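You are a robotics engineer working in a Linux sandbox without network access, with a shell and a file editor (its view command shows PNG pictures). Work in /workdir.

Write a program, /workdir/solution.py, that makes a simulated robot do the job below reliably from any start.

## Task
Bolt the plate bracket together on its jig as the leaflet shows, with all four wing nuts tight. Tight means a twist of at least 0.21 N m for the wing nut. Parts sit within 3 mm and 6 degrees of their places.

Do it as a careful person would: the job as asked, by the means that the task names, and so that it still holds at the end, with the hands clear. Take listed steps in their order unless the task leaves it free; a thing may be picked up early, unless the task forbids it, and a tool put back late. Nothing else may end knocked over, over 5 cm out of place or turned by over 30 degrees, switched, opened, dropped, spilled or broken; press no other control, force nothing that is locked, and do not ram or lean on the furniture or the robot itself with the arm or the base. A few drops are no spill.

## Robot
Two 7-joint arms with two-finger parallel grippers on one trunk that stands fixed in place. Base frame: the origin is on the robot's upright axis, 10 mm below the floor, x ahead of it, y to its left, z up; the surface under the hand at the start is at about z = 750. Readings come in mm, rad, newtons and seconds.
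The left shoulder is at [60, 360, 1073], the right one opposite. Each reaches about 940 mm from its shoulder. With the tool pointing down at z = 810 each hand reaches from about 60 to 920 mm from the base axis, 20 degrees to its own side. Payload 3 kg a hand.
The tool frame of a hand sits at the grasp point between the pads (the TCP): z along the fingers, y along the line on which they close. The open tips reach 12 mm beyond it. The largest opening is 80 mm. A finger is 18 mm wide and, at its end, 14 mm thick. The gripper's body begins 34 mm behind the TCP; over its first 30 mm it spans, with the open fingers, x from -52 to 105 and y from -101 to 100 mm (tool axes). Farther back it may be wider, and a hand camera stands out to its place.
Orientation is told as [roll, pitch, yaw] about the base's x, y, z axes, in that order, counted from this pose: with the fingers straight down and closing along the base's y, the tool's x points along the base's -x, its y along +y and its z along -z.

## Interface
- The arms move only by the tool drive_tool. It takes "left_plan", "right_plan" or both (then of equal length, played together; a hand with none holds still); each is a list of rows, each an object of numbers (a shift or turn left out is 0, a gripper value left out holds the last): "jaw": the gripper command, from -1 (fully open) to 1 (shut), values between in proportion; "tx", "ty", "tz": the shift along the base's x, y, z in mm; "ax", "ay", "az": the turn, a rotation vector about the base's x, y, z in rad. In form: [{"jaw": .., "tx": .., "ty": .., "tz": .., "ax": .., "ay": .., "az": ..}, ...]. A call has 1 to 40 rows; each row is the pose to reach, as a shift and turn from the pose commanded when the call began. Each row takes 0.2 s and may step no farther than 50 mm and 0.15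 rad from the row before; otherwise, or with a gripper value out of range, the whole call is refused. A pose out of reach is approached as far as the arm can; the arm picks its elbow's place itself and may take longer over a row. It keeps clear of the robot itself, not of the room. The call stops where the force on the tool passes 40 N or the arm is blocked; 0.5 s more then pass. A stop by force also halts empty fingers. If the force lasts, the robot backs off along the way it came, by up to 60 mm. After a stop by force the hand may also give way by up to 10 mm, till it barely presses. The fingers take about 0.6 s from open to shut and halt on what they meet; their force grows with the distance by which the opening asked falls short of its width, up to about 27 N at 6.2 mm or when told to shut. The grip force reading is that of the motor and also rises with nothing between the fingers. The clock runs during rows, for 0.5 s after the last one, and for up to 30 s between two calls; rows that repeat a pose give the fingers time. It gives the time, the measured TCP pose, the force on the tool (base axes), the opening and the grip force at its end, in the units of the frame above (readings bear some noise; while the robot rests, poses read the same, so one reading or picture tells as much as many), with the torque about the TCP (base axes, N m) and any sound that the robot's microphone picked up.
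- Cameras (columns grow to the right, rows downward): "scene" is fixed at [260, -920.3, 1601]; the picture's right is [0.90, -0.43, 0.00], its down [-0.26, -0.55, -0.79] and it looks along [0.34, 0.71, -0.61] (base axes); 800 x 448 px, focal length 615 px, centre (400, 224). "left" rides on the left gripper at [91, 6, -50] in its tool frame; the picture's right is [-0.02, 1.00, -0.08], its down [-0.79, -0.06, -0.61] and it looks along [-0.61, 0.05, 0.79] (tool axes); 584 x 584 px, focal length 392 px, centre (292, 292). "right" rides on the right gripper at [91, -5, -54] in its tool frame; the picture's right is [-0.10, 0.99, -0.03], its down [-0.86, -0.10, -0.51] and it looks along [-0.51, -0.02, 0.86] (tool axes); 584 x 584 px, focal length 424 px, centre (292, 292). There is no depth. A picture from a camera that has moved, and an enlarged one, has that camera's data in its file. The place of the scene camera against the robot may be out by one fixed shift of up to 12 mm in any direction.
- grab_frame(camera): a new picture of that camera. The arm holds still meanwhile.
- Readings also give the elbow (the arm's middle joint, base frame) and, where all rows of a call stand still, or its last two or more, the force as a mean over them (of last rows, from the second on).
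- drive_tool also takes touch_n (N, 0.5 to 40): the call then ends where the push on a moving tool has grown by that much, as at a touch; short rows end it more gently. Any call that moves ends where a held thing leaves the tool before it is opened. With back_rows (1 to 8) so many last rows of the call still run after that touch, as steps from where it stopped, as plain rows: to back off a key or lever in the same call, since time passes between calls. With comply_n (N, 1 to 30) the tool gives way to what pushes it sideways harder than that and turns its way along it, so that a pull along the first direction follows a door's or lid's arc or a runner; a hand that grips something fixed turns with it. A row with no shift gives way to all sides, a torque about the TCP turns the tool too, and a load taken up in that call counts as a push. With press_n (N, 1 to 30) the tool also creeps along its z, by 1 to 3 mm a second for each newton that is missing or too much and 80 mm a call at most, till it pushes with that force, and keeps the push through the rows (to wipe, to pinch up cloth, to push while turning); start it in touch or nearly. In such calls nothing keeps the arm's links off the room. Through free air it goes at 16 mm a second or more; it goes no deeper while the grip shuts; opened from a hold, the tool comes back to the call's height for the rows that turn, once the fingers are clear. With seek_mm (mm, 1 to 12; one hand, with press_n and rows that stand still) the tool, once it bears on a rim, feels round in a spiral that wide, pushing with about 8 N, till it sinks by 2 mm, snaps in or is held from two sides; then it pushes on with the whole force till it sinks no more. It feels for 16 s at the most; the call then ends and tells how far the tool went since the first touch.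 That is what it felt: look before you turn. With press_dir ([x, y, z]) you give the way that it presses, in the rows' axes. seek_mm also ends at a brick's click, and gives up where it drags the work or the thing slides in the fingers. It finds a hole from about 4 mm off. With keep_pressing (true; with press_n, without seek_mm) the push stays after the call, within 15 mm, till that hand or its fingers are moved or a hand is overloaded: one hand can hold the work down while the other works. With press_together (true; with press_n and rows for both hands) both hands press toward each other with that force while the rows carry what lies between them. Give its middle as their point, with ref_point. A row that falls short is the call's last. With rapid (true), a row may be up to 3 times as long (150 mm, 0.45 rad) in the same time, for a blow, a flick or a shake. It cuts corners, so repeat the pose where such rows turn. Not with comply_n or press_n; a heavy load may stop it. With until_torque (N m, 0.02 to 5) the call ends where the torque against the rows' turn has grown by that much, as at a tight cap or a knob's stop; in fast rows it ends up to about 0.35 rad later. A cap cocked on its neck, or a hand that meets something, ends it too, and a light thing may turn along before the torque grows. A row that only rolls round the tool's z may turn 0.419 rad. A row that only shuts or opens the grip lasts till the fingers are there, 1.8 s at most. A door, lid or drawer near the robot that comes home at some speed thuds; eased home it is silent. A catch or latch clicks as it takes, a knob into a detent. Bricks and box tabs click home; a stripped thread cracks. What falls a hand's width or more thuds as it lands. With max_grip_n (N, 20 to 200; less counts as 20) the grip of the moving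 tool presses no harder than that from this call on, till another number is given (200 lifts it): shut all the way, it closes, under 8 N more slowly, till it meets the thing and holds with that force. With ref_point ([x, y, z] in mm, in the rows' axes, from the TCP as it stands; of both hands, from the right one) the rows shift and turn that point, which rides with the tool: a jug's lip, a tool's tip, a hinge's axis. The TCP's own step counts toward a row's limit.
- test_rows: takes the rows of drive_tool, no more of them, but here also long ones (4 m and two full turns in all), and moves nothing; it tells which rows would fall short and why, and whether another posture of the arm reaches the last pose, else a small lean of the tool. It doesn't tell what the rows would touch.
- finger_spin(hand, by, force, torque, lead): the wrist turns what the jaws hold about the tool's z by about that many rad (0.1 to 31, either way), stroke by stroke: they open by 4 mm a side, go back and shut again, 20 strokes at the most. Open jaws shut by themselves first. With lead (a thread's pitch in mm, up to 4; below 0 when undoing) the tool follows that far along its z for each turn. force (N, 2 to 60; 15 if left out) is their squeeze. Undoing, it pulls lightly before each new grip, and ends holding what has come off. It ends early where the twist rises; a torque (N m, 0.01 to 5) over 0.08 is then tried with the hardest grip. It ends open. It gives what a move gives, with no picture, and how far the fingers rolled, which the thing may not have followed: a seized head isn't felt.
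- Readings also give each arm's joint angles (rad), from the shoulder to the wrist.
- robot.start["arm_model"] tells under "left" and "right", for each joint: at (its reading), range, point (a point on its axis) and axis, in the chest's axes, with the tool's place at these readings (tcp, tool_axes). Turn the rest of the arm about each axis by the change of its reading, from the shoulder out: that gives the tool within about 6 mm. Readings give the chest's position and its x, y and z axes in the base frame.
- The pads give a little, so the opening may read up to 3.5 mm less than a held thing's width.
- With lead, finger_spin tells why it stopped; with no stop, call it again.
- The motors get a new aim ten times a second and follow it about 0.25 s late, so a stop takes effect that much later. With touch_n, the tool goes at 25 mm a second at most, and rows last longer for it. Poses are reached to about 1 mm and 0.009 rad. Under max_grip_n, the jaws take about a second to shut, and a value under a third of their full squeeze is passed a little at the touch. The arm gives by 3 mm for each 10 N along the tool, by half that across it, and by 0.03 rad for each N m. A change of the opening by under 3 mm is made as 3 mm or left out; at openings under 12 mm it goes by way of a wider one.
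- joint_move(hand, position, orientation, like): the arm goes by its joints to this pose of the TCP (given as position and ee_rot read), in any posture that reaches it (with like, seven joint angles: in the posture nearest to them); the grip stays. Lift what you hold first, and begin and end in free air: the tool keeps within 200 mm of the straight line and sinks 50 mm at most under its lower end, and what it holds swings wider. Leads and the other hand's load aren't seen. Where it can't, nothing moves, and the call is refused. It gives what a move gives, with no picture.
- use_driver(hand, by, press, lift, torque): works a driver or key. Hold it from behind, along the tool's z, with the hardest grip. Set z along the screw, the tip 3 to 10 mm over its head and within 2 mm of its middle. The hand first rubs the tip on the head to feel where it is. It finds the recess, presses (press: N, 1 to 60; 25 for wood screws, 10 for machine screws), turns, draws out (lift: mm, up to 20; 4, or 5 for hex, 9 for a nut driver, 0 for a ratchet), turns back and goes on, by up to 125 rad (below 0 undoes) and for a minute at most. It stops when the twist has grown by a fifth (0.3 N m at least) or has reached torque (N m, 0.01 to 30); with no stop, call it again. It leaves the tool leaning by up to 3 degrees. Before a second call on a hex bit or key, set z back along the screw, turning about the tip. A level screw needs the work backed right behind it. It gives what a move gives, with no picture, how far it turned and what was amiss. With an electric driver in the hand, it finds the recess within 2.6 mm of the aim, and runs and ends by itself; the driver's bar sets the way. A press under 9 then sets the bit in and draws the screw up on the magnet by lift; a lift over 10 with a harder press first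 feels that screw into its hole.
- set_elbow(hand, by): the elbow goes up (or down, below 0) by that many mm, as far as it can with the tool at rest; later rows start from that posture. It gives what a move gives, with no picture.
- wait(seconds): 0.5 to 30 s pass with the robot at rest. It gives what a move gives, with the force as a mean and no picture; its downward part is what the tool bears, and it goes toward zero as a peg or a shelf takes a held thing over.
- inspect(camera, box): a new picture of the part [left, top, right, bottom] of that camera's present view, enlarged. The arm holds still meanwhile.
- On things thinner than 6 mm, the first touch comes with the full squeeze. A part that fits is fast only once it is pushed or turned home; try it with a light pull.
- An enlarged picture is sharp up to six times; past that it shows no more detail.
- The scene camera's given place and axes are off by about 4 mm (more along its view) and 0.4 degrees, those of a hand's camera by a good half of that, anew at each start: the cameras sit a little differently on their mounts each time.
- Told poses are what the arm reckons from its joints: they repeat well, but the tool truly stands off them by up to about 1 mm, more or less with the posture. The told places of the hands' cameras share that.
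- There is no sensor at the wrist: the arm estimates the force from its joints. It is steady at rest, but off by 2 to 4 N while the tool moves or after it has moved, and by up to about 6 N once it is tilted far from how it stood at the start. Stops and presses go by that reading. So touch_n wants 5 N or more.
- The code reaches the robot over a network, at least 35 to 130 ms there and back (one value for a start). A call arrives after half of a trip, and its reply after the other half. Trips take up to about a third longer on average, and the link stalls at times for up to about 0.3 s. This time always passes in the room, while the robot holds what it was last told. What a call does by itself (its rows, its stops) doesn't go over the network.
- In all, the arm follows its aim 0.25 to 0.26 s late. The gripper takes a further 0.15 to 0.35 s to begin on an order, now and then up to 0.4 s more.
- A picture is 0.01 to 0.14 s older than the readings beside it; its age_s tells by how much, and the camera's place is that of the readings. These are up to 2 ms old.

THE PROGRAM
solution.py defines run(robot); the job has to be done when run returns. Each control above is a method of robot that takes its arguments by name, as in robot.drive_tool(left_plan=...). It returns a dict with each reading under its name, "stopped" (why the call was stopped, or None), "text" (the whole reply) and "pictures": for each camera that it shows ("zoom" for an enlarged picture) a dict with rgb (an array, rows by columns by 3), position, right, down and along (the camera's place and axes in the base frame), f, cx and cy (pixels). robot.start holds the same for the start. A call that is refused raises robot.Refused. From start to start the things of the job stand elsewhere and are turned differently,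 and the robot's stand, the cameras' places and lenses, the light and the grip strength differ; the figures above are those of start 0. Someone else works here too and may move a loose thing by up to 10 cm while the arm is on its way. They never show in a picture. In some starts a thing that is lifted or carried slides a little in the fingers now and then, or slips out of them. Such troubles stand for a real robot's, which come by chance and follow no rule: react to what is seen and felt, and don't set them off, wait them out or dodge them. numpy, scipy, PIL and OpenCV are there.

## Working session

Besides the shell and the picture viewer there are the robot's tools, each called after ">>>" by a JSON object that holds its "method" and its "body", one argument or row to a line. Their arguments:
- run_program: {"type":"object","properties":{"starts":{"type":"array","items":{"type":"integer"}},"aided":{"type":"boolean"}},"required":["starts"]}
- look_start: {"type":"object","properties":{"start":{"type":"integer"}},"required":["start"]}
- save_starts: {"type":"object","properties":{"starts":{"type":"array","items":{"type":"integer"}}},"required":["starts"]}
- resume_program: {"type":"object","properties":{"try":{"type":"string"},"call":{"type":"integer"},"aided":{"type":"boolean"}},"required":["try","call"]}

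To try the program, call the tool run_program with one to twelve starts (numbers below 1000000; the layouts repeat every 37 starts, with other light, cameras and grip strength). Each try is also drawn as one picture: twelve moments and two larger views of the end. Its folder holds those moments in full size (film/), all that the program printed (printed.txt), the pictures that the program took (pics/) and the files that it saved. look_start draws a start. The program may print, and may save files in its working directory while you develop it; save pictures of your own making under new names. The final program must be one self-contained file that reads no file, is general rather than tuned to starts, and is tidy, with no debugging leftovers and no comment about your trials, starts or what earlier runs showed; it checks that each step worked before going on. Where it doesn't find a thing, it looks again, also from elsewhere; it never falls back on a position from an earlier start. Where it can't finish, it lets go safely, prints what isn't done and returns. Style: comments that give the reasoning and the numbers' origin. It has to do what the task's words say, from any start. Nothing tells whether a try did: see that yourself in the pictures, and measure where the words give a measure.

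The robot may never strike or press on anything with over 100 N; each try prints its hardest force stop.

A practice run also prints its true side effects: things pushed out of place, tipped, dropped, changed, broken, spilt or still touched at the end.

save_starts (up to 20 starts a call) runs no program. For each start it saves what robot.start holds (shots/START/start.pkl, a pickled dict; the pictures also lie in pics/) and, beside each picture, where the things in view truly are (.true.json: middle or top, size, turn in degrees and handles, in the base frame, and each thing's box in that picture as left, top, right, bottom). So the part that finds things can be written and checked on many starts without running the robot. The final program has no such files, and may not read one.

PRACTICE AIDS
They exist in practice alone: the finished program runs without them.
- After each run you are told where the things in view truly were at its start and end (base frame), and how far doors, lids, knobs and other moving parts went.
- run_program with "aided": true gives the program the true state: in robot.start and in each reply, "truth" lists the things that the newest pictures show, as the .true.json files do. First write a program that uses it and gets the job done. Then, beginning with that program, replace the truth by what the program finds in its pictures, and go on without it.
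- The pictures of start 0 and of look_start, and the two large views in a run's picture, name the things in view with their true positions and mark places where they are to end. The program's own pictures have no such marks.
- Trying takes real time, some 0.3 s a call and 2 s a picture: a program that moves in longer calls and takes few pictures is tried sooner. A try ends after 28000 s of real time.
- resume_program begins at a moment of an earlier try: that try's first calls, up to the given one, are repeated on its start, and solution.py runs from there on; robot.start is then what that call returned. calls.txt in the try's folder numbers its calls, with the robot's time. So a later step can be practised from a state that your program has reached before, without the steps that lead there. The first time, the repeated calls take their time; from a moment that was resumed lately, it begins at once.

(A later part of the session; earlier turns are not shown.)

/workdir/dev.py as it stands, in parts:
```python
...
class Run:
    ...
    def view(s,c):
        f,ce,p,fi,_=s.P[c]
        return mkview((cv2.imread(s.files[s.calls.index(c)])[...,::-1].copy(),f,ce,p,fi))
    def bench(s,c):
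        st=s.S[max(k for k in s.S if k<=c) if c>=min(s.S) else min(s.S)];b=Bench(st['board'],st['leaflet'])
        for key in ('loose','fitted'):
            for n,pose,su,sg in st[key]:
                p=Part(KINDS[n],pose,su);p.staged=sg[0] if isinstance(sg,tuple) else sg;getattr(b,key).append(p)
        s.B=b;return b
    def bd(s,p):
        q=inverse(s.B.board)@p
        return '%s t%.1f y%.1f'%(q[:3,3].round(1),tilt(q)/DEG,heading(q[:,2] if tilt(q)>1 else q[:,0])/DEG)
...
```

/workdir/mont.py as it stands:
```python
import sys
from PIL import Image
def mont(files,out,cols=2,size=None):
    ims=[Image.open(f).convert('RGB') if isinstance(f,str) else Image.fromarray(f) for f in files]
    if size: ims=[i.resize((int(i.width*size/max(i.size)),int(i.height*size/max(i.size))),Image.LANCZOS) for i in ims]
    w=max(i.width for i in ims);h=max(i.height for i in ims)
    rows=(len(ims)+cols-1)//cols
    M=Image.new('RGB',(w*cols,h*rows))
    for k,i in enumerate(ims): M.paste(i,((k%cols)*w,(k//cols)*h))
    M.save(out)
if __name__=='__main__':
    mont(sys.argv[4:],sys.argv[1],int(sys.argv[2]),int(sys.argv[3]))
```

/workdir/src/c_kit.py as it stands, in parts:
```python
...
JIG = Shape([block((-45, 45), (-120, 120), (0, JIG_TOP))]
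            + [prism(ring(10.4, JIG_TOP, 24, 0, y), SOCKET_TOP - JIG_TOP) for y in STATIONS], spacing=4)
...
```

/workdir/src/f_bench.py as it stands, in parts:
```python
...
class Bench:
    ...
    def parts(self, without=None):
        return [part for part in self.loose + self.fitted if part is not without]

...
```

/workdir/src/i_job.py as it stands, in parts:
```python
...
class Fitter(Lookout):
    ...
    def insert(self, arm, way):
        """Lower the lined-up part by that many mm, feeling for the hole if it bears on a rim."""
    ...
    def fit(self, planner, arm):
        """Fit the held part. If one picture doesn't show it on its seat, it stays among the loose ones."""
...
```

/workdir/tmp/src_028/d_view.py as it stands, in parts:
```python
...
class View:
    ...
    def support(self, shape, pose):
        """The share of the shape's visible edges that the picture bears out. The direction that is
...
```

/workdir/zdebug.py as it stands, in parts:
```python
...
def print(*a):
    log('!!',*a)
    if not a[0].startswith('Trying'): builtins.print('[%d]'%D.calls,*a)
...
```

```bash
cd /workdir && cat src/j_run.py; cat src/zdebug.py; cat lg; cat build.sh; cat ed.py
```

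```text
# ---------------------------------------------------------------------------
# The job.
# ---------------------------------------------------------------------------

def steps():
    """The leaflet's steps: each part's kind and its seat in the board's frame."""
    for y in STATIONS:
        yield BOLT, shift(0, y, SOCKET_FLOOR)
    z = SOCKET_TOP
    for kind in (PLATE, LINER, SPACER, PLATE, WASHER, NUT):
        for y in (0,) if kind in SHEETS else STATIONS:
            yield kind, shift(0, y, z)
        z += kind.height


class Job(Fitter):
    def __init__(self, robot):
        super().__init__(robot)
        self.troubles = (Setback, robot.Refused)
        self.tight = []
        self.touched = None  # a part that the fingers may have pushed
        self.nudges = 0  # since the last good grip; each goes farther than the one before

    def open_steps(self):
        return [(kind, seat) for kind, seat in steps()
                if not any(np.array_equal(part.seat, seat) for part in self.bench.fitted)]

    def arm_at(self, seat):
        """The nearest arm that has measured a seat."""
        arms = [arm for arm in self.arms if seat[1, 3] in arm.stations or len(arm.stations) == len(STATIONS)]
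        return min(arms, key=lambda arm: np.linalg.norm(apply(self.bench.board, seat[:3, 3]) - arm.shoulder))

    def plan(self, part, arms, others=None):
        """A planner for a part and its best move: a part that isn't wanted now is only shifted."""
        kind, seat = self.open_steps()[0]
        planner = Planner(self.bench, self.arms, part, seat, others)
        return planner, planner.move(arms, (FIT, STAND, SHIFT) if part.kind is kind else (SHIFT,))

    def candidates(self, kind):
        """Groups of parts that may be moved next, the most urgent first: what has fallen
        onto the jig, the parts of the wanted kind, and what keeps the fingers from those."""
        loose = self.bench.loose
        wanted = [part for part in loose if part.kind is kind]
        yield [part for part in loose if self.bench.on_jig(part) and part.kind in SHEETS]
        yield [part for part in loose if self.bench.on_jig(part)]
        yield [part for part in wanted if part.staged]
        yield wanted
        for part in wanted:
            if self.plan(part, self.arms, self.bench.fitted)[1].grip:
                gaps = {other: np.linalg.norm(apply(other.pose, other.shape.points) - part.middle, axis=1).min()
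                        for other in loose if other is not part}
                yield from ([other] for other in sorted(gaps, key=gaps.get) if gaps[other] < 60)

    def choose(self, kind, seat):
        """The part to look at closely and move next, and the arm for that."""
        for parts in self.candidates(kind):
            for part in parts:
                if part.kind is kind and np.linalg.norm((part.pose - self.bench.board @ seat)[:3, 3]) < 8:
                    return part, self.arm_at(seat)
            moves = [move for move in (self.plan(part, self.arms)[1] for part in parts) if move.grip]
            if moves:
                move = min(moves, key=lambda move: move.cost + np.linalg.norm((move.part.pose - self.bench.board)[:2, 3]) / 999)
                return move.part, move.grip.arm
            for part in parts:
                if not part.stuck:  # a closer look may still show a way to move it
                    return part, self.nearest_arm(part.middle)
        for part in [part for part in self.bench.loose if part.kind is kind]:
            self.bench.strike(part)  # so that it is looked for afresh
        raise Setback(f"no {kind.name} was found that can be taken")

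    def advance(self):
        """Make one move toward the first open step: find a part, measure it, and fit it or set it down."""
        bench, (kind, seat) = self.bench, self.open_steps()[0]
        if self.touched in bench.loose:
            with contextlib.suppress(Setback):
                self.locate(self.nearest_arm(self.touched.middle), self.touched)
        self.touched = None
        if not (bench.searched and any(part.kind is kind for part in bench.loose)):
            near = bench.last_loss
            self.survey(SHEETS, near)
            self.survey(SMALL_PARTS, near)
            bench.last_loss, bench.searched = near, True
        part, arm = self.choose(kind, seat)
        self.locate(arm, part)
        if part.kind is kind and seated(kind, part.pose, self.seat_for(arm, seat)):
            return self.note_fitted(part, seat)
        return self.handle(part, arm)

    def handle(self, part, arm):
        planner, move = self.plan(part, [arm])
        if move.grip is None:
            planner, move = self.plan(part, self.arms)
        self.touched = part
        if (move.grip is None or len(part.failed_grips) > 2) and (nudge := planner.nudge(25 * self.nudges)):
            self.nudges += 1
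            self.nudge(part, *nudge)
            return self.check_jig(nudge.arm)
        if move.grip is None:
            part.stuck = True
            raise Setback(f"the {part.kind.name} can't be moved as it lies")
        self.pick(part, move.grip)
        self.touched, self.nudges = None, 0
        if move.use == FIT:
            return self.fit(planner, move.grip.arm)
        return self.set_down(planner, move.grip.arm, move.use)

    def empty_hands(self):
        """After a setback: lift the hand clear and set down what it holds."""
        for arm in list(self.out):
            part, pose = arm.load, arm.pose
            self.rise(arm)
            if part and arm.width < 1:
                part.pose, arm.load = pose @ arm.hold, None
                seat = self.bench.board @ self.open_steps()[0][1]
                if np.linalg.norm((part.pose - seat)[:2, 3]) < 3:  # it may have fallen into place
                    part.pose = seat
                else:
                    self.bench.strike(part)
            if arm.load:
                self.set_down(Planner(self.bench, self.arms, part, self.open_steps()[0][1]), arm, SHIFT)

    def check_stack(self):
        """See that what can be knocked off the jig is still in place: the bolts till a plate
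        is on them, and the nuts. What has come off counts as lost."""
        fitted = self.bench.fitted
        for part in [part for part in fitted if part.kind is NUT or len(fitted) <= BOLT.count]:
            arm = self.arm_at(part.seat)
            pose = self.measure(arm, part.shape, part.pose, (3, 3, 2, 0.05, 0.05, 1.2 if part.kind is NUT else 0.2), part)
            if pose is not None and seated(part.kind, pose, self.seat_for(arm, part.seat)):
                part.pose = pose
            else:
                self.bench.strike(part)

    def slack_nuts(self):
        return [part for part in self.bench.fitted if part.kind is NUT and part not in self.tight]

    def tighten(self):
        """Tighten the next nut, from the middle outward. From its bolt's tip that takes six turns."""
        nut = min(self.slack_nuts(), key=lambda part: abs(part.seat[1, 3]))
        arm = self.arm_at(nut.seat)
        for _ in range(16):
            if self.stroke(arm, nut, self.seat_for(arm, nut.seat), 0.3):
                self.tight.append(nut)
                return
        raise Setback("a wing nut doesn't come tight")

    def work_left(self):
        return len(self.open_steps()) + NUT.count - sum(nut in self.bench.fitted for nut in self.tight)

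    def persist(self, action, tries, done=lambda: True):
        """Repeat an action till it is done, recovering from its setbacks."""
        troubled = near_jig = False
        for _ in range(tries):
            try:
                if troubled:
                    self.empty_hands()
                    if all(arm.jig_seen is not None for arm in self.arms):
                        self.check_jig(self.nearest_arm(self.bench.board[:3, 3]))
                if near_jig:
                    self.check_stack()
                troubled = near_jig = False
                action()
                if done():
                    return
            except self.troubles as trouble:
                print(f"Trying again: {trouble}.")
                troubled = True
                near_jig |= any(np.linalg.norm((arm.pose - self.bench.board)[:2, 3]) < 100 for arm in self.out)
        raise Setback("too many tries have failed")

    def work(self):
        self.persist(self.find_bench, 3)
        for _ in range(3):
            while left := self.work_left():
                self.persist(lambda: self.advance() if self.open_steps() else self.tighten(), 14,
                             lambda: self.work_left() < left)
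            self.persist(self.check_stack, 3)
            if not self.work_left():
                return
        raise Setback("the wing nuts don't stay on")

    def withdraw(self):
        self.empty_hands()
        for arm in list(self.out):
            self.park(arm)


def run(robot):
    job = Job(robot)
    try:
        job.work()
        print("The bracket is bolted together, with all four wing nuts tight.")
    except Setback as setback:
        unfitted = collections.Counter(kind.name for kind, _ in job.open_steps())
        print(f"Not finished: {setback}. Parts still to fit: {dict(unfitted)}. Wing nuts tight: {len(job.tight)} of 4.")
    for _ in range(3):
        with contextlib.suppress(*job.troubles):
            job.withdraw()
            break
#!/bin/bash
# lg RUN START FROM TO [grep -v pattern]
awk -v a=$3 -v b=$4 '$1>=a&&$1<=b' /workdir/runs/$1_start$2/log.txt | grep -v "settle_at\|joint_move\|check_hold w\| pick $\|${5:-XXXX}" | sed -E 's/np.float64//g; s/ \([0-9.]+s\)$//; s/^ *([0-9]+) +[0-9.]+ /\1 /; s/ +/ /g; s/\[ /[/g; s/(\.[0-9])[0-9]+ /\1 /g; s/; the commanded pose.*//; s/drive_tool //' | cut -c1-${W:-170}
#!/bin/bash
# build.sh [final | TRY CALL] ; extra.py is appended to development builds
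cd /workdir
if [ "$1" = final ]; then cat src/[a-y]_*.py > solution.py; else
cat src/[a-y]_*.py zdebug.py extra.py > solution.py
if [ -n "$1" ]; then python3 - $1 $2 >> solution.py <<'P'
import sys,pickle,zlib,base64
s=pickle.load(open(f'/workdir/runs/{sys.argv[1]}/states.pkl','rb'))[0][int(sys.argv[2])];s['call']=int(sys.argv[2])
print('D.state=%r'%base64.b64encode(zlib.compress(pickle.dumps(s))))
P
fi; fi
python3 -c "import solution" && wc -l solution.py
def rep(f,*pairs):
    f='/workdir/'+(f if '.' in f else 'src/'+f+'.py');s=open(f).read()
    for a,b in zip(pairs[::2],pairs[1::2]):
        assert s.count(a)==1,(s.count(a),a)
        s=s.replace(a,b)
    open(f,'w').write(s)
def cut(f,a,b,new):
    """replace from a up to (not including) b"""
    f='/workdir/'+(f if '.' in f else 'src/'+f+'.py');s=open(f).read()
    assert s.count(a)==1,(s.count(a),a)
    i=s.index(a);j=s.index(b,i+1) if b else len(s)
    open(f,'w').write(s[:i]+new+s[j:])cat: src/zdebug.py: No such file or directory
```

```bash
cd /workdir && cat zdebug.py; cat dev.py; cat t13.py; cat tr
```

```text
# ---- development aids (not part of the final program) ----
import pickle, time, traceback, builtins, base64, zlib
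np.set_printoptions(suppress=True, linewidth=220, precision=2)
class D: job=None; depth=0; n=0; calls=0; t0=time.time(); sim=0; log=None; last=None; views=[]; stop=None; drop={}; seed=0; loaded=None; fuse=0; state=None
def log(*a):
    if D.log is None: D.log=open('log.txt','w')
    builtins.print('%4d %6.1f'%(D.calls,D.sim),'  '*D.depth,*a,file=D.log,flush=True)
def print(*a):
    log('!!',*a)
    if not a[0].startswith('Trying'): builtins.print('[%d]'%D.calls,*a)
def bd(p):
    q=inverse(D.job.bench.board)@p
    return '%s t%.1f y%.1f'%(q[:3,3],tilt(q)/DEG,heading(q[:,0])/DEG)
def tl(arm,p):
    l,r=arm.attitude(p);return '%s %s lean%.0f roll%.0f'%(arm.side[0].upper(),apply(inverse(D.job.bench.board),p[:3,3]),np.linalg.norm(l)/DEG,r/DEG)
def dbg(v,items,name=''):
    im=v.rgb.copy()
    for sh,pose in items:
        P,s,o=v.edge_offsets(sh,pose,0.3)
        for p,k in zip(v.project(P),o):
            cv2.circle(im,(int((p[0]-.5)*16),int((p[1]-.5)*16)),28,(0,255,0) if abs(k)<max(.22,.9*v.pixel_size(pose[:3,3])) else (255,0,0),-1,cv2.LINE_AA,4)
    cv2.putText(im,f'{v.call} {name}',(5,28),0,1,(255,0,255),2);cv2.imwrite(f'd{v.call:04d}.jpg',im[...,::-1])
class Spy:
    def __init__(s,r): D.rng=np.random.default_rng(int(abs(r.start['left_position'][0]*1000+sum(p['f'] for p in r.start['pictures'].values())*77))+D.seed);s.r=r;s.start=r.start;s.Refused=r.Refused
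    def __getattr__(s,n):
        def f(**k):
            key='left_plan' if 'left_plan' in k else 'right_plan';arm=D.job and D.job.arms[key=='right_plan'];r=None
            if n=='drive_tool' and arm.load and set(k)=={key} and arm.width>1 and 'jaw' not in k[key][0]:
                if D.loaded is not arm.grip: D.loaded=arm.grip;D.fuse=D.rng.integers(3,32) if D.rng.random()<D.drop.get(arm.load.kind.name,0) else 9999
                if D.fuse<len(k[key]) and 'start_nut' not in [e.name for e in traceback.extract_stack()]:
                    rows=k[key][:D.fuse+3];rows[max(0,D.fuse-2)]['jaw']=1-max(arm.width+12,20)/40;D.calls+=2;D.fuse=9999
                    s.r.drive_tool(**{key:rows});r=s.r.drive_tool(**{key:[{'jaw':1},{'jaw':1}]});r['stopped']='INJECTED'
                D.fuse-=len(k[key])
            if r is None: D.calls+=1;r=getattr(s.r,n)(**k)
            D.sim=r.get('time_s',D.sim)
            opts={a:b for a,b in k.items() if not a.endswith('_plan')}
            if n not in ('inspect','grab_frame') and (set(opts)-{'touch_n'} or r['stopped'] or 'sound' in r['text']):
                side=k.get('hand') or ('left' if 'left_plan' in k else 'right')
                log('.',n,opts,'F',r.get(side+'_wrist_force'),'T',r.get(side+'_torque'),'w',r.get(side+'_width'),'at',apply(inverse(D.job.bench.board),r.get(side+'_position',[0,0,0])),[l[:110] for l in r['text'].split('\n') if not l.startswith(('left_','right_','chest','time_s')) and 'joints allow' not in l] or '')
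            return r
        return f
def spy(cls,name,after=None,before=None):
    f=getattr(cls,name)
    def g(*a,**k):
        if before: log(name,before(*a,**k))
        D.depth+=1;t=time.process_time()
        try: r=f(*a,**k)
        finally: D.depth-=1
        if after:
            s=after(r,*a,**k)
            if s is not None: log(name,'->',s,'(%.1fs)'%(time.process_time()-t))
        return r
    setattr(cls,name,g)
_fit=fit
def fit(views,shape,guess,doubt,reach=2.0):
    r=_fit(views,shape,guess,doubt,reach)
    for v in views:
        if hasattr(v,'fits') and (len(views)>1 or r[1]>v.fits.get(id(shape),(0,0,-1))[2]): v.fits[id(shape)]=(shape,v.base@inverse(v.pose)@r[0],r[1])
    return r
def flush(keep=0):
    while len(D.views)>keep:
        v=D.views.pop(0);F=sorted(v.fits.values(),key=lambda e:-e[2]);v.screens=v.screens[:2]
        dbg(v,[e[:2] for k,e in enumerate(F) if k==0 or e[2]>.5],' '.join('%.2f'%e[2] for e in F))
        POSES[v.call]=(v.focal,v.centre,v.pose,[p for s,p in v.screens],[e[1] for e in F])
POSES={}
def _look(v,*a):
    v.call=D.calls;v.fits={};v.base=v.pose;D.views.append(v);flush(5)
def sup(): return [round(float(e[2]),2) for e in D.views[-1].fits.values()]
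def mv(m): return 'none' if m.grip is None else '%s %s at %s cost %.2f grip %.2f %s'%(m.use,m.part.kind.name,bd(m.part.pose),m.cost,m.grip.cost,tl(m.grip.arm,m.grip.tool))
def _hold(s,arm,*a): D.hold=arm.hold;return 'w %.1f'%arm.width
spy(Arm,'look',_look)
spy(Arm,'settle_at',lambda r,a,p,*v:'%s %s'%(a.error(p)[:3],a.error(p)[3:]/DEG))
spy(Bench,'identify',lambda r,b,v,p,k:'%s %s %s'%(apply(inverse(b.board),p),r and r.kind.name+' '+bd(r.pose),sup()))
spy(Bench,'identify_sheet',lambda r,*a:r and '%s %s %.2f'%(r.kind.name,bd(r.pose),r.support))
spy(Planner,'move',lambda r,*a:mv(r))
spy(Planner,'nudge',lambda r,*a:'none' if r is None else '%s %s way %s'%(tl(r.arm,r.tool),r.press,r.way@D.job.bench.board[:3,:3]))
spy(Lookout,'see_jig',lambda r,s,arm:'%s %s %s'%(arm.side,bd(r),sup()))
spy(Lookout,'measure',lambda r,s,arm,*a,**k:'%s %s %s'%(arm.side,None if r is None else bd(r),sup()))
spy(Lookout,'calibrate',lambda r,s,arm,*a:'%s %s %s'%(r,arm.correction[:3,3],rotvec(arm.correction)*1000))
spy(Lookout,'survey',lambda r,s,*a:[k.name for k in s.bench.missing(SHEETS+SMALL_PARTS)],lambda *a:'')
spy(Fitter,'pick',lambda r,s,p,g:'w %.1f hold %s'%(g.arm.width,g.arm.hold[:3,3]),lambda s,p,g:'')
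spy(Fitter,'check_hold',lambda r,s,arm,*a:'%s %s %s'%(apply(arm.hold,arm.load.shape.middle)-apply(D.hold,arm.load.shape.middle),rotvec(arm.hold@inverse(D.hold))/DEG,sup()),_hold)
spy(Fitter,'lower',lambda r,s,arm,p,*a:'%.2f %s'%(r,tl(arm,p)))
spy(Fitter,'line_up',lambda r,s,pl,arm:'part at %s %s'%(bd(arm.pose@arm.hold),sup()))
spy(Fitter,'fit',lambda r,*a:'%s %s'%([bd(e[1]) for e in D.views[-1].fits.values()],sup()))
spy(Fitter,'stroke',lambda r,s,arm,nut,*a:'%s seen %s %s now %s'%(r,[bd(e[1]) for e in D.views[-1].fits.values()],sup(),bd(nut.pose)))
spy(Fitter,'note_fitted',lambda r,s,p,seat:'%s %d real %.0f'%(p.kind.name,len(s.bench.fitted),time.time()-D.t0))
_drive=Arm.drive
def drive(arm,poses,*a,**k):
    s=arm.aim;r=_drive(arm,poses,*a,**k);e=arm.error(poses[-1]);B=inverse(D.job.bench.board)
    if not hasattr(D,'trace'): D.trace=open('trace.txt','w')
    builtins.print(D.calls,'%.1f'%D.sim,arm.side[0],'at',apply(B,arm.pose[:3,3]).round(1),'r%.0f'%(arm.attitude(arm.pose)[1]/DEG),'step',(poses[-1]-s)[:3,3].round(1),'err',e[:3].round(1),(e[3:]/DEG).round(1),'F',arm.force,arm.torque[2],'w',arm.width,'q',arm.joints.round(1),'STOP' if r else '',file=D.trace,flush=True)
    return r
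Arm.drive=drive
KINDS={k.name:k for k in SHEETS+SMALL_PARTS}
def snapshot(j):
    b=j.bench;P=lambda L:[(p.kind.name,p.pose,p.support,(p.staged,p.seat)) for p in L]
    return dict(board=b.board,leaflet=b.fixtures[1][1],loose=P(b.loose),fitted=P(b.fitted),arms=[(a.correction,a.stations,a.aim,a.mount,a in j.out) for a in j.arms])
def restore(j,s):
    j.bench=Bench(s['board'],s['leaflet'])
    for key in ('loose','fitted'):
        for n,pose,su,st in s[key]:
            p=Part(KINDS[n],pose,su);p.staged,p.seat=st if isinstance(st,tuple) else (st,list(_steps())[len(j.bench.fitted)][1] if key=='fitted' else None);getattr(j.bench,key).append(p)
    j.out=set();j.bench.searched=True
    for a,e in zip(j.arms,s['arms']):
        a.correction,a.stations,a.aim,a.mount,o=e
        a.easy_posture=[0.2,-0.1,0.1,2.2,0,1,0.3]
        if o: j.out.add(a)
STATES={}
def _choose(j,kind=NUT,seat=np.eye(4)):
    STATES[D.calls]=snapshot(j)
    if D.stop and D.stop(j,kind,seat): raise SystemExit
    return '%s %s'%(kind.name,seat[1:3,3])
spy(Job,'choose',None,_choose)
spy(Job,'tighten',None,_choose)
spy(Job,'check_stack',None,lambda *a:'')
spy(Job,'__init__',lambda r,j,*a:setattr(D,'job',j))
_run=run;_steps=steps
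def run(robot):
    global steps
    if D.state:
        s=pickle.loads(zlib.decompress(base64.b64decode(D.state)));D.calls=s['call']
        def fb(j):
            restore(j,s)
            for arm in sorted(j.arms,key=lambda a:a not in j.out):
                j.go_to_see(arm, apply(j.bench.board, JIG.corners[4:8]), 290, angles=(24,));arm.overview=arm.aim;arm.jig_seen=j.see_jig(arm)
        Fitter.find_bench=fb
    try: _run(Spy(robot))
    except SystemExit: pass
    except Exception: print(traceback.format_exc()[-330:])
    flush();pickle.dump((STATES,POSES),open('states.pkl','wb'))
    import resource;print('fitted',len(D.job.bench.fitted),'real %.0f'%(time.time()-D.t0),'MB',resource.getrusage(0).ru_maxrss//1024)
from scipy.spatial import cKDTree
import glob,pickle,sys,json,time
exec(''.join(open(f).read() for f in sorted(glob.glob('/workdir/src/[a-y]_*.py'))))
from mont import mont
np.set_printoptions(suppress=True,linewidth=200,precision=3)
def draw(v,items,im=None):
    im=v.rgb.copy() if im is None else im
    for sh,pose in items:
        P,s,o=v.edge_offsets(sh,pose,0.3)
        for p,k in zip(v.project(P),o):
            cv2.circle(im,(int((p[0]-.5)*16),int((p[1]-.5)*16)),20,(0,255,0) if abs(k)<max(.22,.9*v.pixel_size(pose[:3,3])) else (255,0,0),-1,cv2.LINE_AA,4)
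    return im
def plan_view(v,c,half,s=15,grid=5,frame=np.eye(4)):
    g=(np.arange(2*half*s)+.5)/s-half
    X,Y=np.meshgrid(g,-g)
    im=sample(v.rgb,v.project(apply(shift(c)@frame,np.stack([X,Y,0*X],-1))))
    ov=im.copy()
    if grid:
      for k in range(-(half//grid)*grid,half+1,grid):
        i=int((k+half)*s);cv2.line(ov,(i,0),(i,9999),(255,0,0));cv2.line(ov,(0,i),(9999,i),(255,0,0))
      im=cv2.addWeighted(im,.7,ov,.3,0)
      for k in range(-(half//grid)*grid,half+1,grid):
        i=int((k+half)*s);cv2.putText(im,str(k),(i,10),0,.35,(255,255,0));cv2.putText(im,str(-k),(0,i),0,.35,(255,255,0))
    return im
def fitdims(views,make,x,pose,doubt,its=4,reach=0.5):
    x=np.array(x,float)
    pose,s=fit(views,make(x),pose,doubt,2.0)
    for it in range(its):
        sh=make(x);pose,s=fit(views,sh,pose,doubt,0.8)
        A=[];B=[]
        alts=[make(x+0.002*e) for e in np.eye(len(x))]
        for v in views:
            P,S,O=edge_equations(v,sh,pose,reach)
            Pl=apply(inverse(pose),P)
            cols=[np.sum(((al.points[cKDTree(al.points).query(Pl)[1]]-Pl)@pose[:3,:3].T).clip(-.004,.004)*S,1)/0.002 for al in alts]
            A.append(np.c_[S,np.cross(P-pose[:3,3],S),np.array(cols).T]);B.append(O)
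        A=np.vstack(A);B=np.concatenate(B)
        d=np.linalg.solve(A.T@A+np.diag(1/np.r_[doubt,np.ones(len(x))]**2),A.T@B)
        x+=d[6:];pose=shift(d[:3])@about(pose[:3,3],turn(d[3:6]))@pose
    return x,pose,s
def mkview(t):
    return View(*t[:4],[(FINGER,p) for p in t[4]])
def load(n,run='010'):
    B,VS=pickle.load(open(f'runs/{run}_start{n}/V.pkl','rb'));return B,{k:mkview(t) for k,t in VS.items()}
import os
KINDS={k.name:k for k in SHEETS+SMALL_PARTS}
class Run:
    def __init__(s,name):
        s.dir=glob.glob(f'/workdir/runs/{name}')[0];s.S,s.P=pickle.load(open(s.dir+'/states.pkl','rb'))
        s.files=sorted(glob.glob(s.dir+'/pics/*zoom*.png')+glob.glob(s.dir+'/pics/*zoom*.jpg'),key=lambda f:int(os.path.basename(f).split('_')[0]));s.calls=sorted(s.P)
    def view(s,c):
        f,ce,p,fi,_=s.P[c]
        return mkview((cv2.imread(s.files[s.calls.index(c)])[...,::-1].copy(),f,ce,p,fi))
    def bench(s,c):
        st=s.S[max(k for k in s.S if k<=c) if c>=min(s.S) else min(s.S)];b=Bench(st['board'],st['leaflet'])
        for key in ('loose','fitted'):
            for n,pose,su,sg in st[key]:
                p=Part(KINDS[n],pose,su);p.staged=sg[0] if isinstance(sg,tuple) else sg;getattr(b,key).append(p)
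        s.B=b;return b
    def bd(s,p):
        q=inverse(s.B.board)@p
        return '%s t%.1f y%.1f'%(q[:3,3].round(1),tilt(q)/DEG,heading(q[:,2] if tilt(q)>1 else q[:,0])/DEG)
def arms(n=0):
    class R: start=pickle.load(open(f'/workdir/shots/{n}/start.pkl','rb'))
    A=[Arm(R,'left'),Arm(R,'right')]
    for a in A: a.stations=dict.fromkeys(STATIONS)
    return A
from dev import *
A=arms(0)
for a in sys.argv[1:]:
    n,c,k=a.split(':');R=Run(n);b=R.bench(int(c))
    for p in b.loose:
        if p.kind.name.startswith(k):
            print(n,R.bd(p.pose))
            pl=Planner(b,A,p,shift(0,0 if p.kind in SHEETS else 30,45));t=time.time();m=pl.move(A,(FIT,STAND,SHIFT))
            print('  move',m.grip and (m.use,round(m.cost,1),(inverse(p.pose)@m.grip.tool)[:3,3].round(1),m.grip.tool[:3,2].round(2)),'%.1fs'%(time.time()-t));t=time.time();d=pl.nudge(0)
            print('  drag',d and (d.arm.side,d.press,R.bd(d.tool),(d.way@b.board[:3,:3]).round()),'%.1fs'%(time.time()-t))
#!/bin/bash
awk -v a=$3 -v b=$4 '$1>=a&&$1<=b' /workdir/runs/$1_start$2/trace.txt | sed -E "s/step \[[^]]*\] //; ${Q:-s/ q \[.*\]//;} s/ +/ /g; s/\[ /[/g"
```

```bash
cd /workdir && W=170 ./lg 031 116 25 40; ls runs/031_start116 | head -60 | tr '\n' ' '
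```

```text
25 measure -> left [0.8 -30.3 0.07] t0.0 y-0.2 [0.8]
29 measure -> left [0.5 29.7 0.91] t0.0 y-0.1 [0.79]
33 measure -> left [0.5 89.5 0.41] t0.0 y-0.1 [0.87]
35 !! Trying again: the jig wasn't seen.
36 check_stack 
calls.txt d0003.jpg d0005.jpg d0007.jpg d0009.jpg d0011.jpg d0013.jpg d0015.jpg d0017.jpg d0019.jpg d0021.jpg d0023.jpg d0025.jpg d0027.jpg d0029.jpg d0031.jpg d0033.jpg d0035.jpg d0038.jpg d0040.jpg d0042.jpg d0044.jpg d0046.jpg d0048.jpg d0050.jpg d0055.jpg d0057.jpg d0059.jpg d0061.jpg d0063.jpg d0065.jpg d0067.jpg d0069.jpg d0071.jpg d0073.jpg d0076.jpg d0078.jpg d0080.jpg d0082.jpg d0084.jpg d0086.jpg d0088.jpg d0090.jpg d0092.jpg d0094.jpg d0096.jpg d0098.jpg d0100.jpg d0102.jpg d0104.jpg d0106.jpg d0108.jpg film film.png log.txt pics printed.txt solution.py states.pkl trace.txt 
```

```bash
cd /workdir && grep see_jig runs/031_start*/log.txt | sed -E 's/ +/ /g' | awk '{print $1,$2,$6,$(NF-1)}' | sed 's/runs.031_start//; s/.log.txt://' | tr '\n' ';'; python3 mont.py tmp/m.jpg 2 700 runs/031_start116/d0035.jpg runs/031_start119/d0035.jpg
```

```text
111 70 left [0.95];112 70 left [0.61];112 92 right [0.67];112 383 left [0.86];112 571 left [0.87];112 748 left [0.86];113 35 left [0.81];113 54 right [0.85];114 35 left [0.63];114 55 right [0.67];115 35 left [0.61];115 55 right [0.64];115 385 left [0.97];115 401 left [0.96];115 635 left [0.96];115 708 left [0.96];115 854 left [0.98];117 35 left [0.66];117 59 right [0.66];117 152 left [0.63];117 184 left [0.65];117 427 left [0.93];117 469 left [0.97];117 566 left [0.91];117 653 left [0.97];117 763 left [0.84];118 35 left [0.97];118 54 right [0.66];118 106 left [0.96];118 125 left [0.96];118 167 left [0.98];118 513 left [0.96];118 639 left [0.91];118 657 left [1.0];118 731 left [0.99];119 108 left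 [0.62];119 144 right [0.63];119 502 left [0.87];119 592 right [0.57];119 718 left [0.85];119 801 right [0.59];1191022 2443.5 [ [0.86];1191081 2568.8 [ [0.91];1191140 2686.1 [ [0.85];1191200 2805.8 [ [0.86];1191261 2938.8 [ [0.85];1191324 3087.3 [ [0.85];1191382 3196.6 [ [0.89];1191442 3316.8 [ [0.92];1191502 3442.5 [ [0.85];120 35 left [0.71];120 63 right [0.69];120 307 left [0.59];120 438 left [0.85];120 512 left [0.81];120 760 right [0.79];120 780 right [0.87];121 35 left [0.66];121 55 right [0.78];121 407 left [0.74];121 439 right [0.92];121 459 right [0.92];122 35 left [0.6];122 55 right [0.74];
```

View /workdir/tmp/m.jpg

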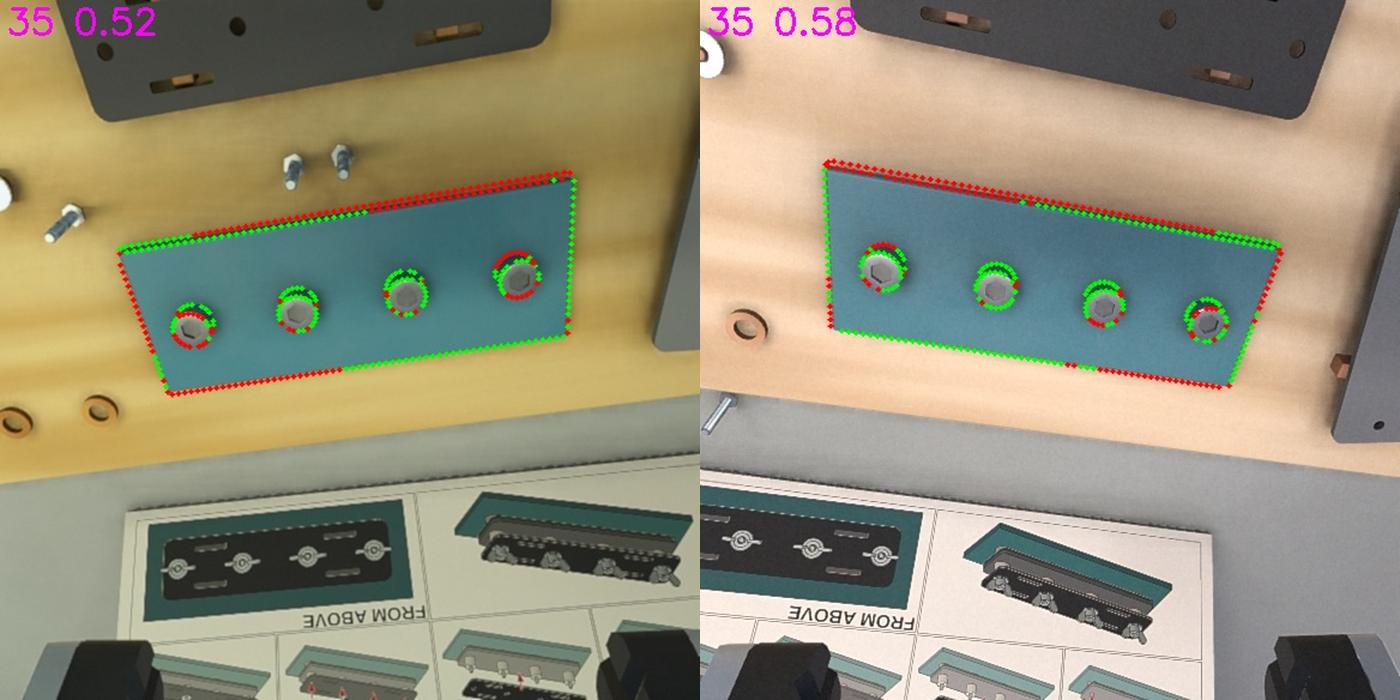

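```bash
cd /workdir && cat > tmp/a.py <<'E'
import sys;sys.path.insert(0,'/workdir')
from dev import *
ims=[]
for n,c in (('031_start115',35),('031_start115',55),('031_start117',35),('031_start118',35),('031_start118',54),('031_start115',385)):
    R=Run(n);b=R.bench(c);v=R.view(c)
    if c>100: v.screens+=[(p.shape,p.pose) for p in b.parts()]
    out=[]
    for doubt,reach in (((5,5,1e-3,1e-5,1e-5,0.05),3),((5,5,1e-3,1e-5,1e-5,0.05),1.2),((5,5,3,1e-5,1e-5,0.05),3),((5,5,3,.02,.02,0.05),3)):
        p,s=fit([v],JIG,b.board,doubt,reach);p,s=fit([v],JIG,p,doubt,reach)
        out.append('%s %.2f'%(R.bd(p),s))
    print(n,c,'%.2f'%v.support(JIG,b.board),R.bd(R.P[c][4][0]),*out,sep='\n   ')
E
python3 tmp/a.py; grep see_jig runs/031_start115/log.txt
```

```text
031_start115
   35
   0.75
   [ 0.3 -0.3  0. ] t0.0 y-0.0
   [ 0.3 -0.3  0. ] t0.0 y-0.0 0.60
   [ 0.3 -0.3  0. ] t0.0 y-0.0 0.59
   [ 0.7 -0.2 -1.3] t0.0 y-0.0 0.78
   [ 0.4 -0.3 -1. ] t0.9 y0.1 0.78
031_start115
   55
   0.42
   [ 0.1 -1.5  0. ] t0.0 y-0.0
   [ 0.1 -1.5  0. ] t0.0 y-0.0 0.63
   [ 0.1 -1.5  0. ] t0.0 y-0.0 0.63
   [ 0.1 -0.2 -2.8] t0.0 y-0.0 0.93
   [ 0.1 -0.5 -2.4] t0.4 y-0.0 0.92
031_start117
   35
   0.55
   [ 0.4 -0.3  0. ] t0.0 y-0.3
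   [ 0.6 -0.3  0. ] t0.0 y-0.0 0.59
   [ 0.6 -0.3  0. ] t0.0 y-0.0 0.59
   [ 1.1 -0.2 -1.6] t0.0 y-0.0 0.77
   [ 0.8 -0.2 -1.3] t0.8 y0.0 0.78
031_start118
   35
   0.31
   [ 0.4 -1.3  0. ] t0.0 y-0.0
   [ 0.4 -1.3  0. ] t0.0 y-0.0 0.97
   [ 0.4 -1.3  0. ] t0.0 y-0.0 0.97
   [ 0.4 -1.5 -0.6] t0.0 y-0.0 0.96
   [ 0.4 -1.5 -0.4] t0.4 y-0.0 0.96
031_start118
   54
   0.19
   [-1.2  0.2 -0. ] t0.0 y0.0
   [-1.2  0.2 -0. ] t0.0 y0.0 0.66
   [-1.2  0.2 -0. ] t0.0 y0.0 0.66
   [-1.1  1.7 -2.9] t0.0 y0.0 0.92
   [-1.2  1.5 -2.5] t0.3 y0.1 0.92
031_start115
   385
   0.52
   [ 0.7 -0.3  0. ] t0.0 y0.0
   [ 0.7 -0.3  0. ] t0.0 y-0.0 0.97
   [ 0.7 -0.3  0. ] t0.0 y0.0 0.98
   [ 0.9 -0.4 -1. ] t0.0 y-0.0 0.98
   [ 1.4 -0.4 -0.4] t2.3 y0.1 0.98
  35   63.7  see_jig -> left [ 0.3  -0.28  0.  ] t0.0 y-0.0 [0.61] (0.1s)
  55  108.7  see_jig -> right [ 0.07 -1.52  0.  ] t0.0 y-0.0 [0.64] (0.1s)
 385  824.6  see_jig -> left [ 0.68 -0.31  0.  ] t0.0 y0.0 [0.97] (0.2s)
 401  872.3  see_jig -> left [0.61 0.01 0.  ] t0.0 y-0.0 [0.96] (0.2s)
 635 1383.4  see_jig -> left [ 0.76 -0.18  0.  ] t0.0 y-0.0 [0.96] (0.1s)
 708 1560.1  see_jig -> left [0.5  0.11 0.  ] t0.0 y-0.0 [0.96] (0.2s)
 854 1905.2  see_jig -> left [ 0.77 -0.14  0.  ] t0.0 y-0.0 [0.98] (0.2s)
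```

```bash
cd /workdir && W=150 ./lg 031 121 385 540 "check_hold\|lower ->"
```

```text
385 note_fitted -> washer 14 real 1684
385 fit -> ['[-0.4 28.2 49.4 ] t0.2 y44.5'] [0.76]
385 choose washer [90. 48.6]
385 move -> fit washer at [-84.3 -344.1 9.79] t0.1 y0.0 cost 2.6 grip 1.4 L [-85.0 -343.5 19.54] lean6 roll-1
389 measure -> left [-84.9 -345.4 9.95] t1.4 y2.3 [0.89]
389 move -> fit washer at [-84.9 -345.4 9.95] t1.4 y2.3 cost 2.7 grip 1.3 L [-86.4 -344.0 19.52] lean13 roll-1
396 pick -> w 16.8 hold [0.7 0.0 9.45]
396 !! Trying again: the washer can't be fitted as it is held.
405 identify -> [-125.6 -60.2 19.73] washer [-125.8 -59.2 15.3 ] t6.5 y3.6 [0.75]
407 see_jig -> left [1.0 -0.0 0. ] t0.0 y0.0 [0.74]
407 choose washer [90. 48.6]
407 move -> fit washer at [-125.8 -59.2 14.91] t6.5 y3.6 cost 1.4 grip 0.3 L [-125.9 -59.1 25.22] lean0 roll-34
411 measure -> left [-125.6 -60.1 14.21] t3.1 y3.0 [0.82]
411 move -> fit washer at [-125.6 -60.1 14.49] t3.1 y3.0 cost 1.5 grip 0.6 L [-125.6 -60.0 25.21] lean0 roll-4
418 pick -> w 16.0 hold [2.9 0. 11.43]
421 line_up -> part at [-2.1 88.4 59.28] t0.3 y15.1 [0.97, 0.7]
425 note_fitted -> washer 15 real 1794
425 fit -> ['[-0.5 88.3 47.57] t1.1 y15.1'] [0.6]
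425 choose wing nut [-90. 50.2]
425 move -> stand up wing nut at [-207.9 -264.6 6.5 ] t89.8 y-9.6 cost 2.5 grip 0.0 R [-210.5 -280.2 11.21] lean0 roll50
425 move -> shift wing nut at [-57.3 -151.5 6.57] t90.5 y49.5 cost 4.5 grip 0.1 L [-55.6 -162.2 12.35] lean0 roll77
425 move -> shift wing nut at [120.5 -189.6 -2.45] t84.1 y-69.1 cost 10.0 grip 5.6 R [113.4 -193.8 6.53] lean32 roll163
425 move -> stand up wing nut at [-199.8 -39.4 6.5 ] t89.8 y-127.7 cost 3.0 grip 0.4 R [-212.3 -29.7 11.21] lean0 roll-87
430 measure -> right [-207.9 -265.6 7.01] t89.7 y-9.8 [0.8]
430 move -> stand up wing nut at [-207.9 -265.6 6.5 ] t89.7 y-9.8 cost 2.5 grip 0.0 R [-210.6 -281.2 11.21] lean0 roll50
435 . {} F [-1.5, -1.1, -0.1] T [0.13, -0.14, 0.02] w 6.2 at [-210.6 -281.2 12.94] ['stops so far: 1, the hardest at 52 N', 'stopped in row 1 (right h
436 !! Trying again: the fingers didn't take the wing nut as planned.
439 see_jig -> right [-1.1 1.0 -0. ] t0.0 y0.4 [0.92]
443 measure -> right None [0.05]
443 survey 
443 survey -> ['wing nut']
443 survey 
446 identify -> [-214.1 -238.5 8.4 ] wing nut [-215.4 -245.5 9.99] t121.8 y134.1 [0.9]
446 survey -> []
446 choose wing nut [-90. 50.2]
446 move -> shift wing nut at [-57.3 -151.5 6.57] t90.5 y49.5 cost 4.5 grip 0.1 L [-55.6 -162.2 12.35] lean0 roll78
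446 move -> none
446 move -> stand up wing nut at [-199.8 -39.4 6.5 ] t89.8 y-127.7 cost 3.0 grip 0.4 R [-212.3 -29.7 11.21] lean0 roll-87
446 move -> stand up wing nut at [-215.4 -245.5 9.84] t121.8 y134.1 cost 2.9 grip 0.0 L [-205.4 -235.7 11.22] lean0 roll-96
450 measure -> right [-198.5 -38.9 6.3 ] t90.5 y-128.4 [0.9]
450 move -> stand up wing nut at [-198.5 -38.9 6.56] t90.5 y-128.4 cost 3.3 grip 0.6 R [-210.9 -29.1 11.21] lean0 roll-87
456 !! Trying again: the fingers didn't take the wing nut as planned.
459 see_jig -> right [0.3 -0.2 0. ] t0.0 y0.2 [0.92]
463 measure -> right None [0.22]
463 survey 
463 survey -> ['wing nut']
463 survey 
466 identify -> [-169.6 -39.9 8.35] wing nut [-172.1 -39.9 10.03] t121.6 y96.9 [0.91]
466 survey -> []
466 choose wing nut [-90. 50.2]
466 move -> shift wing nut at [-57.3 -151.5 6.57] t90.5 y49.5 cost 4.5 grip 0.1 L [-55.6 -162.2 12.35] lean0 roll78
466 move -> none
466 move -> stand up wing nut at [-215.4 -245.5 9.84] t121.8 y134.1 cost 2.9 grip 0.0 L [-205.4 -235.7 11.22] lean0 roll-96
466 move -> shift wing nut at [-172.1 -39.9 9.81] t121.6 y96.9 cost 9.2 grip 4.5 L [-166.4 -35.0 11.22] lean0 roll-75
471 measure -> left [-216.1 -245.7 10.11] t121.3 y133.7 [0.88]
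471 move -> stand up wing nut at [-216.1 -245.7 9.76] t121.3 y133.7 cost 2.9 grip 0.0 L [-206. -236.0 11.22] lean0 roll-96
478 pick -> w 31.2 hold [-13.5 -0.0 3.39]
486 identify -> [-180.4 -160.5 9.89] wing nut [-180.3 -160.6 9.98] t121.7 y104.0 [0.85]
486 choose wing nut [-90. 50.2]
486 move -> stand up wing nut at [-180.3 -160.6 9.83] t121.7 y104.0 cost 2.9 grip 0.0 L [-166.7 -157.3 11.22] lean0 roll-133
490 measure -> left [-180.3 -161.5 9.61] t121.4 y104.1 [0.86]
490 move -> stand up wing nut at [-180.3 -161.5 9.91] t121.4 y104.1 cost 2.9 grip 0.0 L [-166.6 -158.2 11.22] lean0 roll-133
497 pick -> w 31.2 hold [-14.1 -0.0 3.12]
504 identify -> [-180.1 -140.5 10.8 ] wing nut [-179.4 -140.1 10.04] t121.7 y100.4 [0.95]
504 choose wing nut [-90. 50.2]
504 move -> stand up wing nut at [-179.4 -140.1 9.78] t121.7 y100.4 cost 2.9 grip 0.0 L [-165.6 -137.6 11.22] lean0 roll-139
508 measure -> left [-179.5 -140.9 9.49] t121.4 y100.6 [0.86]
508 move -> stand up wing nut at [-179.5 -140.9 9.91] t121.4 y100.6 cost 3.0 grip 0.0 L [-165.7 -138.4 11.22] lean0 roll-138
515 pick -> w 31.2 hold [-13.2 -0.0 3.04]
522 identify -> [-180.3 -160.3 10.41] wing nut [-180.2 -160.2 10.1 ] t121.7 y99.2 [0.88]
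522 choose wing nut [-90. 50.2]
522 move -> stand up wing nut at [-180.2 -160.2 9.82] t121.7 y99.2 cost 3.0 grip 0.0 L [-166.4 -158. 11.22] lean0 roll-138
526 measure -> left [-180.0 -160.9 9.67] t121.2 y99.8 [0.89]
526 move -> stand up wing nut at [-180.0 -160.9 9.7 ] t121.2 y99.8 cost 2.9 grip 0.0 L [-166.1 -158.5 11.22] lean0 roll-138
533 pick -> w 31.2 hold [-14.2 -0. 3.22]
540 identify -> [-179.8 -180.8 10.78] wing nut [-179.4 -180.5 9.78] t121.8 y97.3 [0.95]
540 choose wing nut [-90. 50.2]
540 move -> stand up wing nut at [-179.4 -180.5 9.84] t121.8 y97.3 cost 3.0 grip 0.0 L [-165.5 -178.8 11.22] lean0 roll-139
```

```bash
cd /workdir && diff <(sed -n '/^def grips/,/^class Planner/p' tmp/src_028/g_plan.py) <(sed -n '/^def grips/,/^class Planner/p' src/g_plan.py); W=170 ./lg 031 121 431 436;  W=170 ./lg 031 121 451 456; W=170 ./lg 031 121 491 504; ./tr 031 121 431 436; ./tr 031 121 451 456;  ./tr 031 121 491 504
```

```text
13a14
>         depth = pinch.bite + width / 2 * np.tan(abs(slope - cant)) - FINGERTIP
21c22
<             tool = square @ turn(0, lean * DEG, 0) @ DOWN @ shift(offset - aside, 0, pinch.bite - FINGERTIP)
---
>             tool = square @ turn(0, lean * DEG, 0) @ DOWN @ shift(offset - aside, 0, depth)
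30a32
>                     + np.interp(np.linalg.norm(pinch.ends.mean(0) - part.middle), (20, 90), (0, 2))
434 lower -> 1.5 R [-210.6 -281.2 11.21] lean0 roll50
435 . {} F [-1.5, -1.1, -0.1] T [0.13, -0.14, 0.02] w 6.2 at [-210.6 -281.2 12.94] ['stops so far: 1, the hardest at 52 N', 'stopped in row 1 (right hand): the force on t
436 !! Trying again: the fingers didn't take the wing nut as planned.
454 lower -> 1.8 R [-210.9 -29.1 11.21] lean0 roll-87
456 !! Trying again: the fingers didn't take the wing nut as planned.
494 lower -> 1.8 L [-166.6 -158.2 11.22] lean0 roll-133
497 pick -> w 31.2 hold [-14.1 -0.0 3.12]
499 check_hold -> [0.1 -0.5 -0.2 ] [0.1 0.6 0.75] [0.89]
501 lower -> 0.4 L [-182.7 -141.2 19.93] lean62 roll-134
504 identify -> [-180.1 -140.5 10.8 ] wing nut [-179.4 -140.1 10.04] t121.7 y100.4 [0.95]
504 choose wing nut [-90. 50.2]
504 move -> stand up wing nut at [-179.4 -140.1 9.78] t121.7 y100.4 cost 2.9 grip 0.0 L [-165.6 -137.6 11.22] lean0 roll-139
431 935.7 r at [-210.5 -280.9 90.9] r50 err [-0.2 -0.3 0. ] [0.1 0.1 -0. ] F [-1. -2.9 -0.7] -0.04 w 38.6 
433 937.5 r at [-210.7 -280.9 24.9] r50 err [0. -0.3 0.3] [0.1 0.1 -0. ] F [-1.1 -1. 0.3] -0.2 w 38.6 
434 939.1 r at [-210.2 -281.4 12.7] r50 err [-0.4 0.2 -1.5] [0.2 0.2 -0. ] F [-1.7 -1.5 3.4] -0.05 w 38.6 
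435 940.2 r at [-210.6 -281.2 12.9] r50 err [0. -0. -1.7] [0.2 0.3 -0.2] F [-1.5 -1.1 -0.1] 0.02 w 6.2 STOP
436 942.2 r at [-210.8 -281.4 12.9] r50 err [0.2 0.2 0. ] [0. 0. 0.] F [-1.7 -0.9 -0.7] 0.03 w 39.0 
451 999.0 r at [-211.3 -28.9 91.5] r-87 err [0.3 -0.2 -0.6] [0.1 -0.2 0.1] F [-2.6 -2.1 -0.9] -0.24 w 39.0 
453 1001.1 r at [-211. -28.7 24.9] r-87 err [0. -0.4 0.3] [0.1 -0.2 0. ] F [-2. -1.9 -0.9] -0.16 w 39.0 
454 1002.7 r at [-210.6 -28.8 13.1] r-87 err [-0.4 -0.3 -1.9] [0. 0. 0.] F [-2.8 -1.5 2.3] -0.05 w 39.0 
455 1004.4 r at [-210.3 -28.4 13.1] r-87 err [-0.7 -0.7 -1.9] [-0. 0. 0.] F [-2.9 -1.1 2.9] -0.17 w 2.0 
456 1006.8 r at [-210.5 -28.5 13.1] r-87 err [-0.5 -0.6 -1.9] [0.1 -0.1 0. ] F [-2.4 -1.1 -1.5] -0.2 w 38.6 
491 1100.0 l at [-167.5 -158.9 90.6] r-133 err [0.8 0.7 0.3] [-0.1 -0. 0. ] F [-1.1 -1. 0.9] -0.07 w 40.2 
493 1101.9 l at [-166.9 -158.1 24.9] r-133 err [0.2 -0.1 0.3] [-0.1 -0. 0. ] F [-0.2 0.5 1.7] -0.06 w 40.2 
494 1103.4 l at [-166.5 -158.9 13. ] r-133 err [-0.1 0.7 -1.8] [0. -0. 0.] F [0.2 1.7 5.1] -0.13 w 40.2 
495 1105.2 l at [-166.3 -159.1 13. ] r-133 err [-0.3 0.9 -1.8] [0. 0. 0.] F [-0.2 1.1 6.7] -0.09 w 31.2 
496 1106.5 l at [-166.6 -158.4 17.3] r-133 err [0. 0.2 -0.1] [0. 0. 0.] F [1.2 -0.3 1.9] -0.1 w 31.2 
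497 1108.7 l at [-166.7 -158.4 91.8] r-133 err [0. 0.2 0.1] [0. 0. 0.] F [-1.1 1.2 1.2] -0.1 w 31.2 
498 1112.7 l at [-183.3 -141.2 105.9] r-134 err [0.3 0.5 -0.3] [-0.3 -0.1 0.1] F [1.2 -1.9 -0.2] 0.06 w 31.2 
500 1115.7 l at [-183.6 -141.5 33.9] r-134 err [0.8 0.2 0. ] [-0.3 -0.1 0.1] F [2. -2.2 -1. ] 0.19 w 31.2 
501 1117.3 l at [-182.9 -141.8 20.4] r-134 err [0.2 0.6 -0.5] [-0.3 -0.1 0.1] F [0.8 -1.9 0.7] 0.23 w 31.2 
502 1118.8 l at [-183. -141.8 20.4] r-134 err [0.3 0.6 -0.5] [-0.3 -0.1 0.1] F [1. -2.1 0.9] 0.22 w 40.2 
503 1121.0 l at [-183. -141.6 105.6] r-134 err [0.2 0.4 0. ] [-0.3 -0.1 0.1] F [0.4 -0.3 -0.6] -0.01 w 40.2 
```

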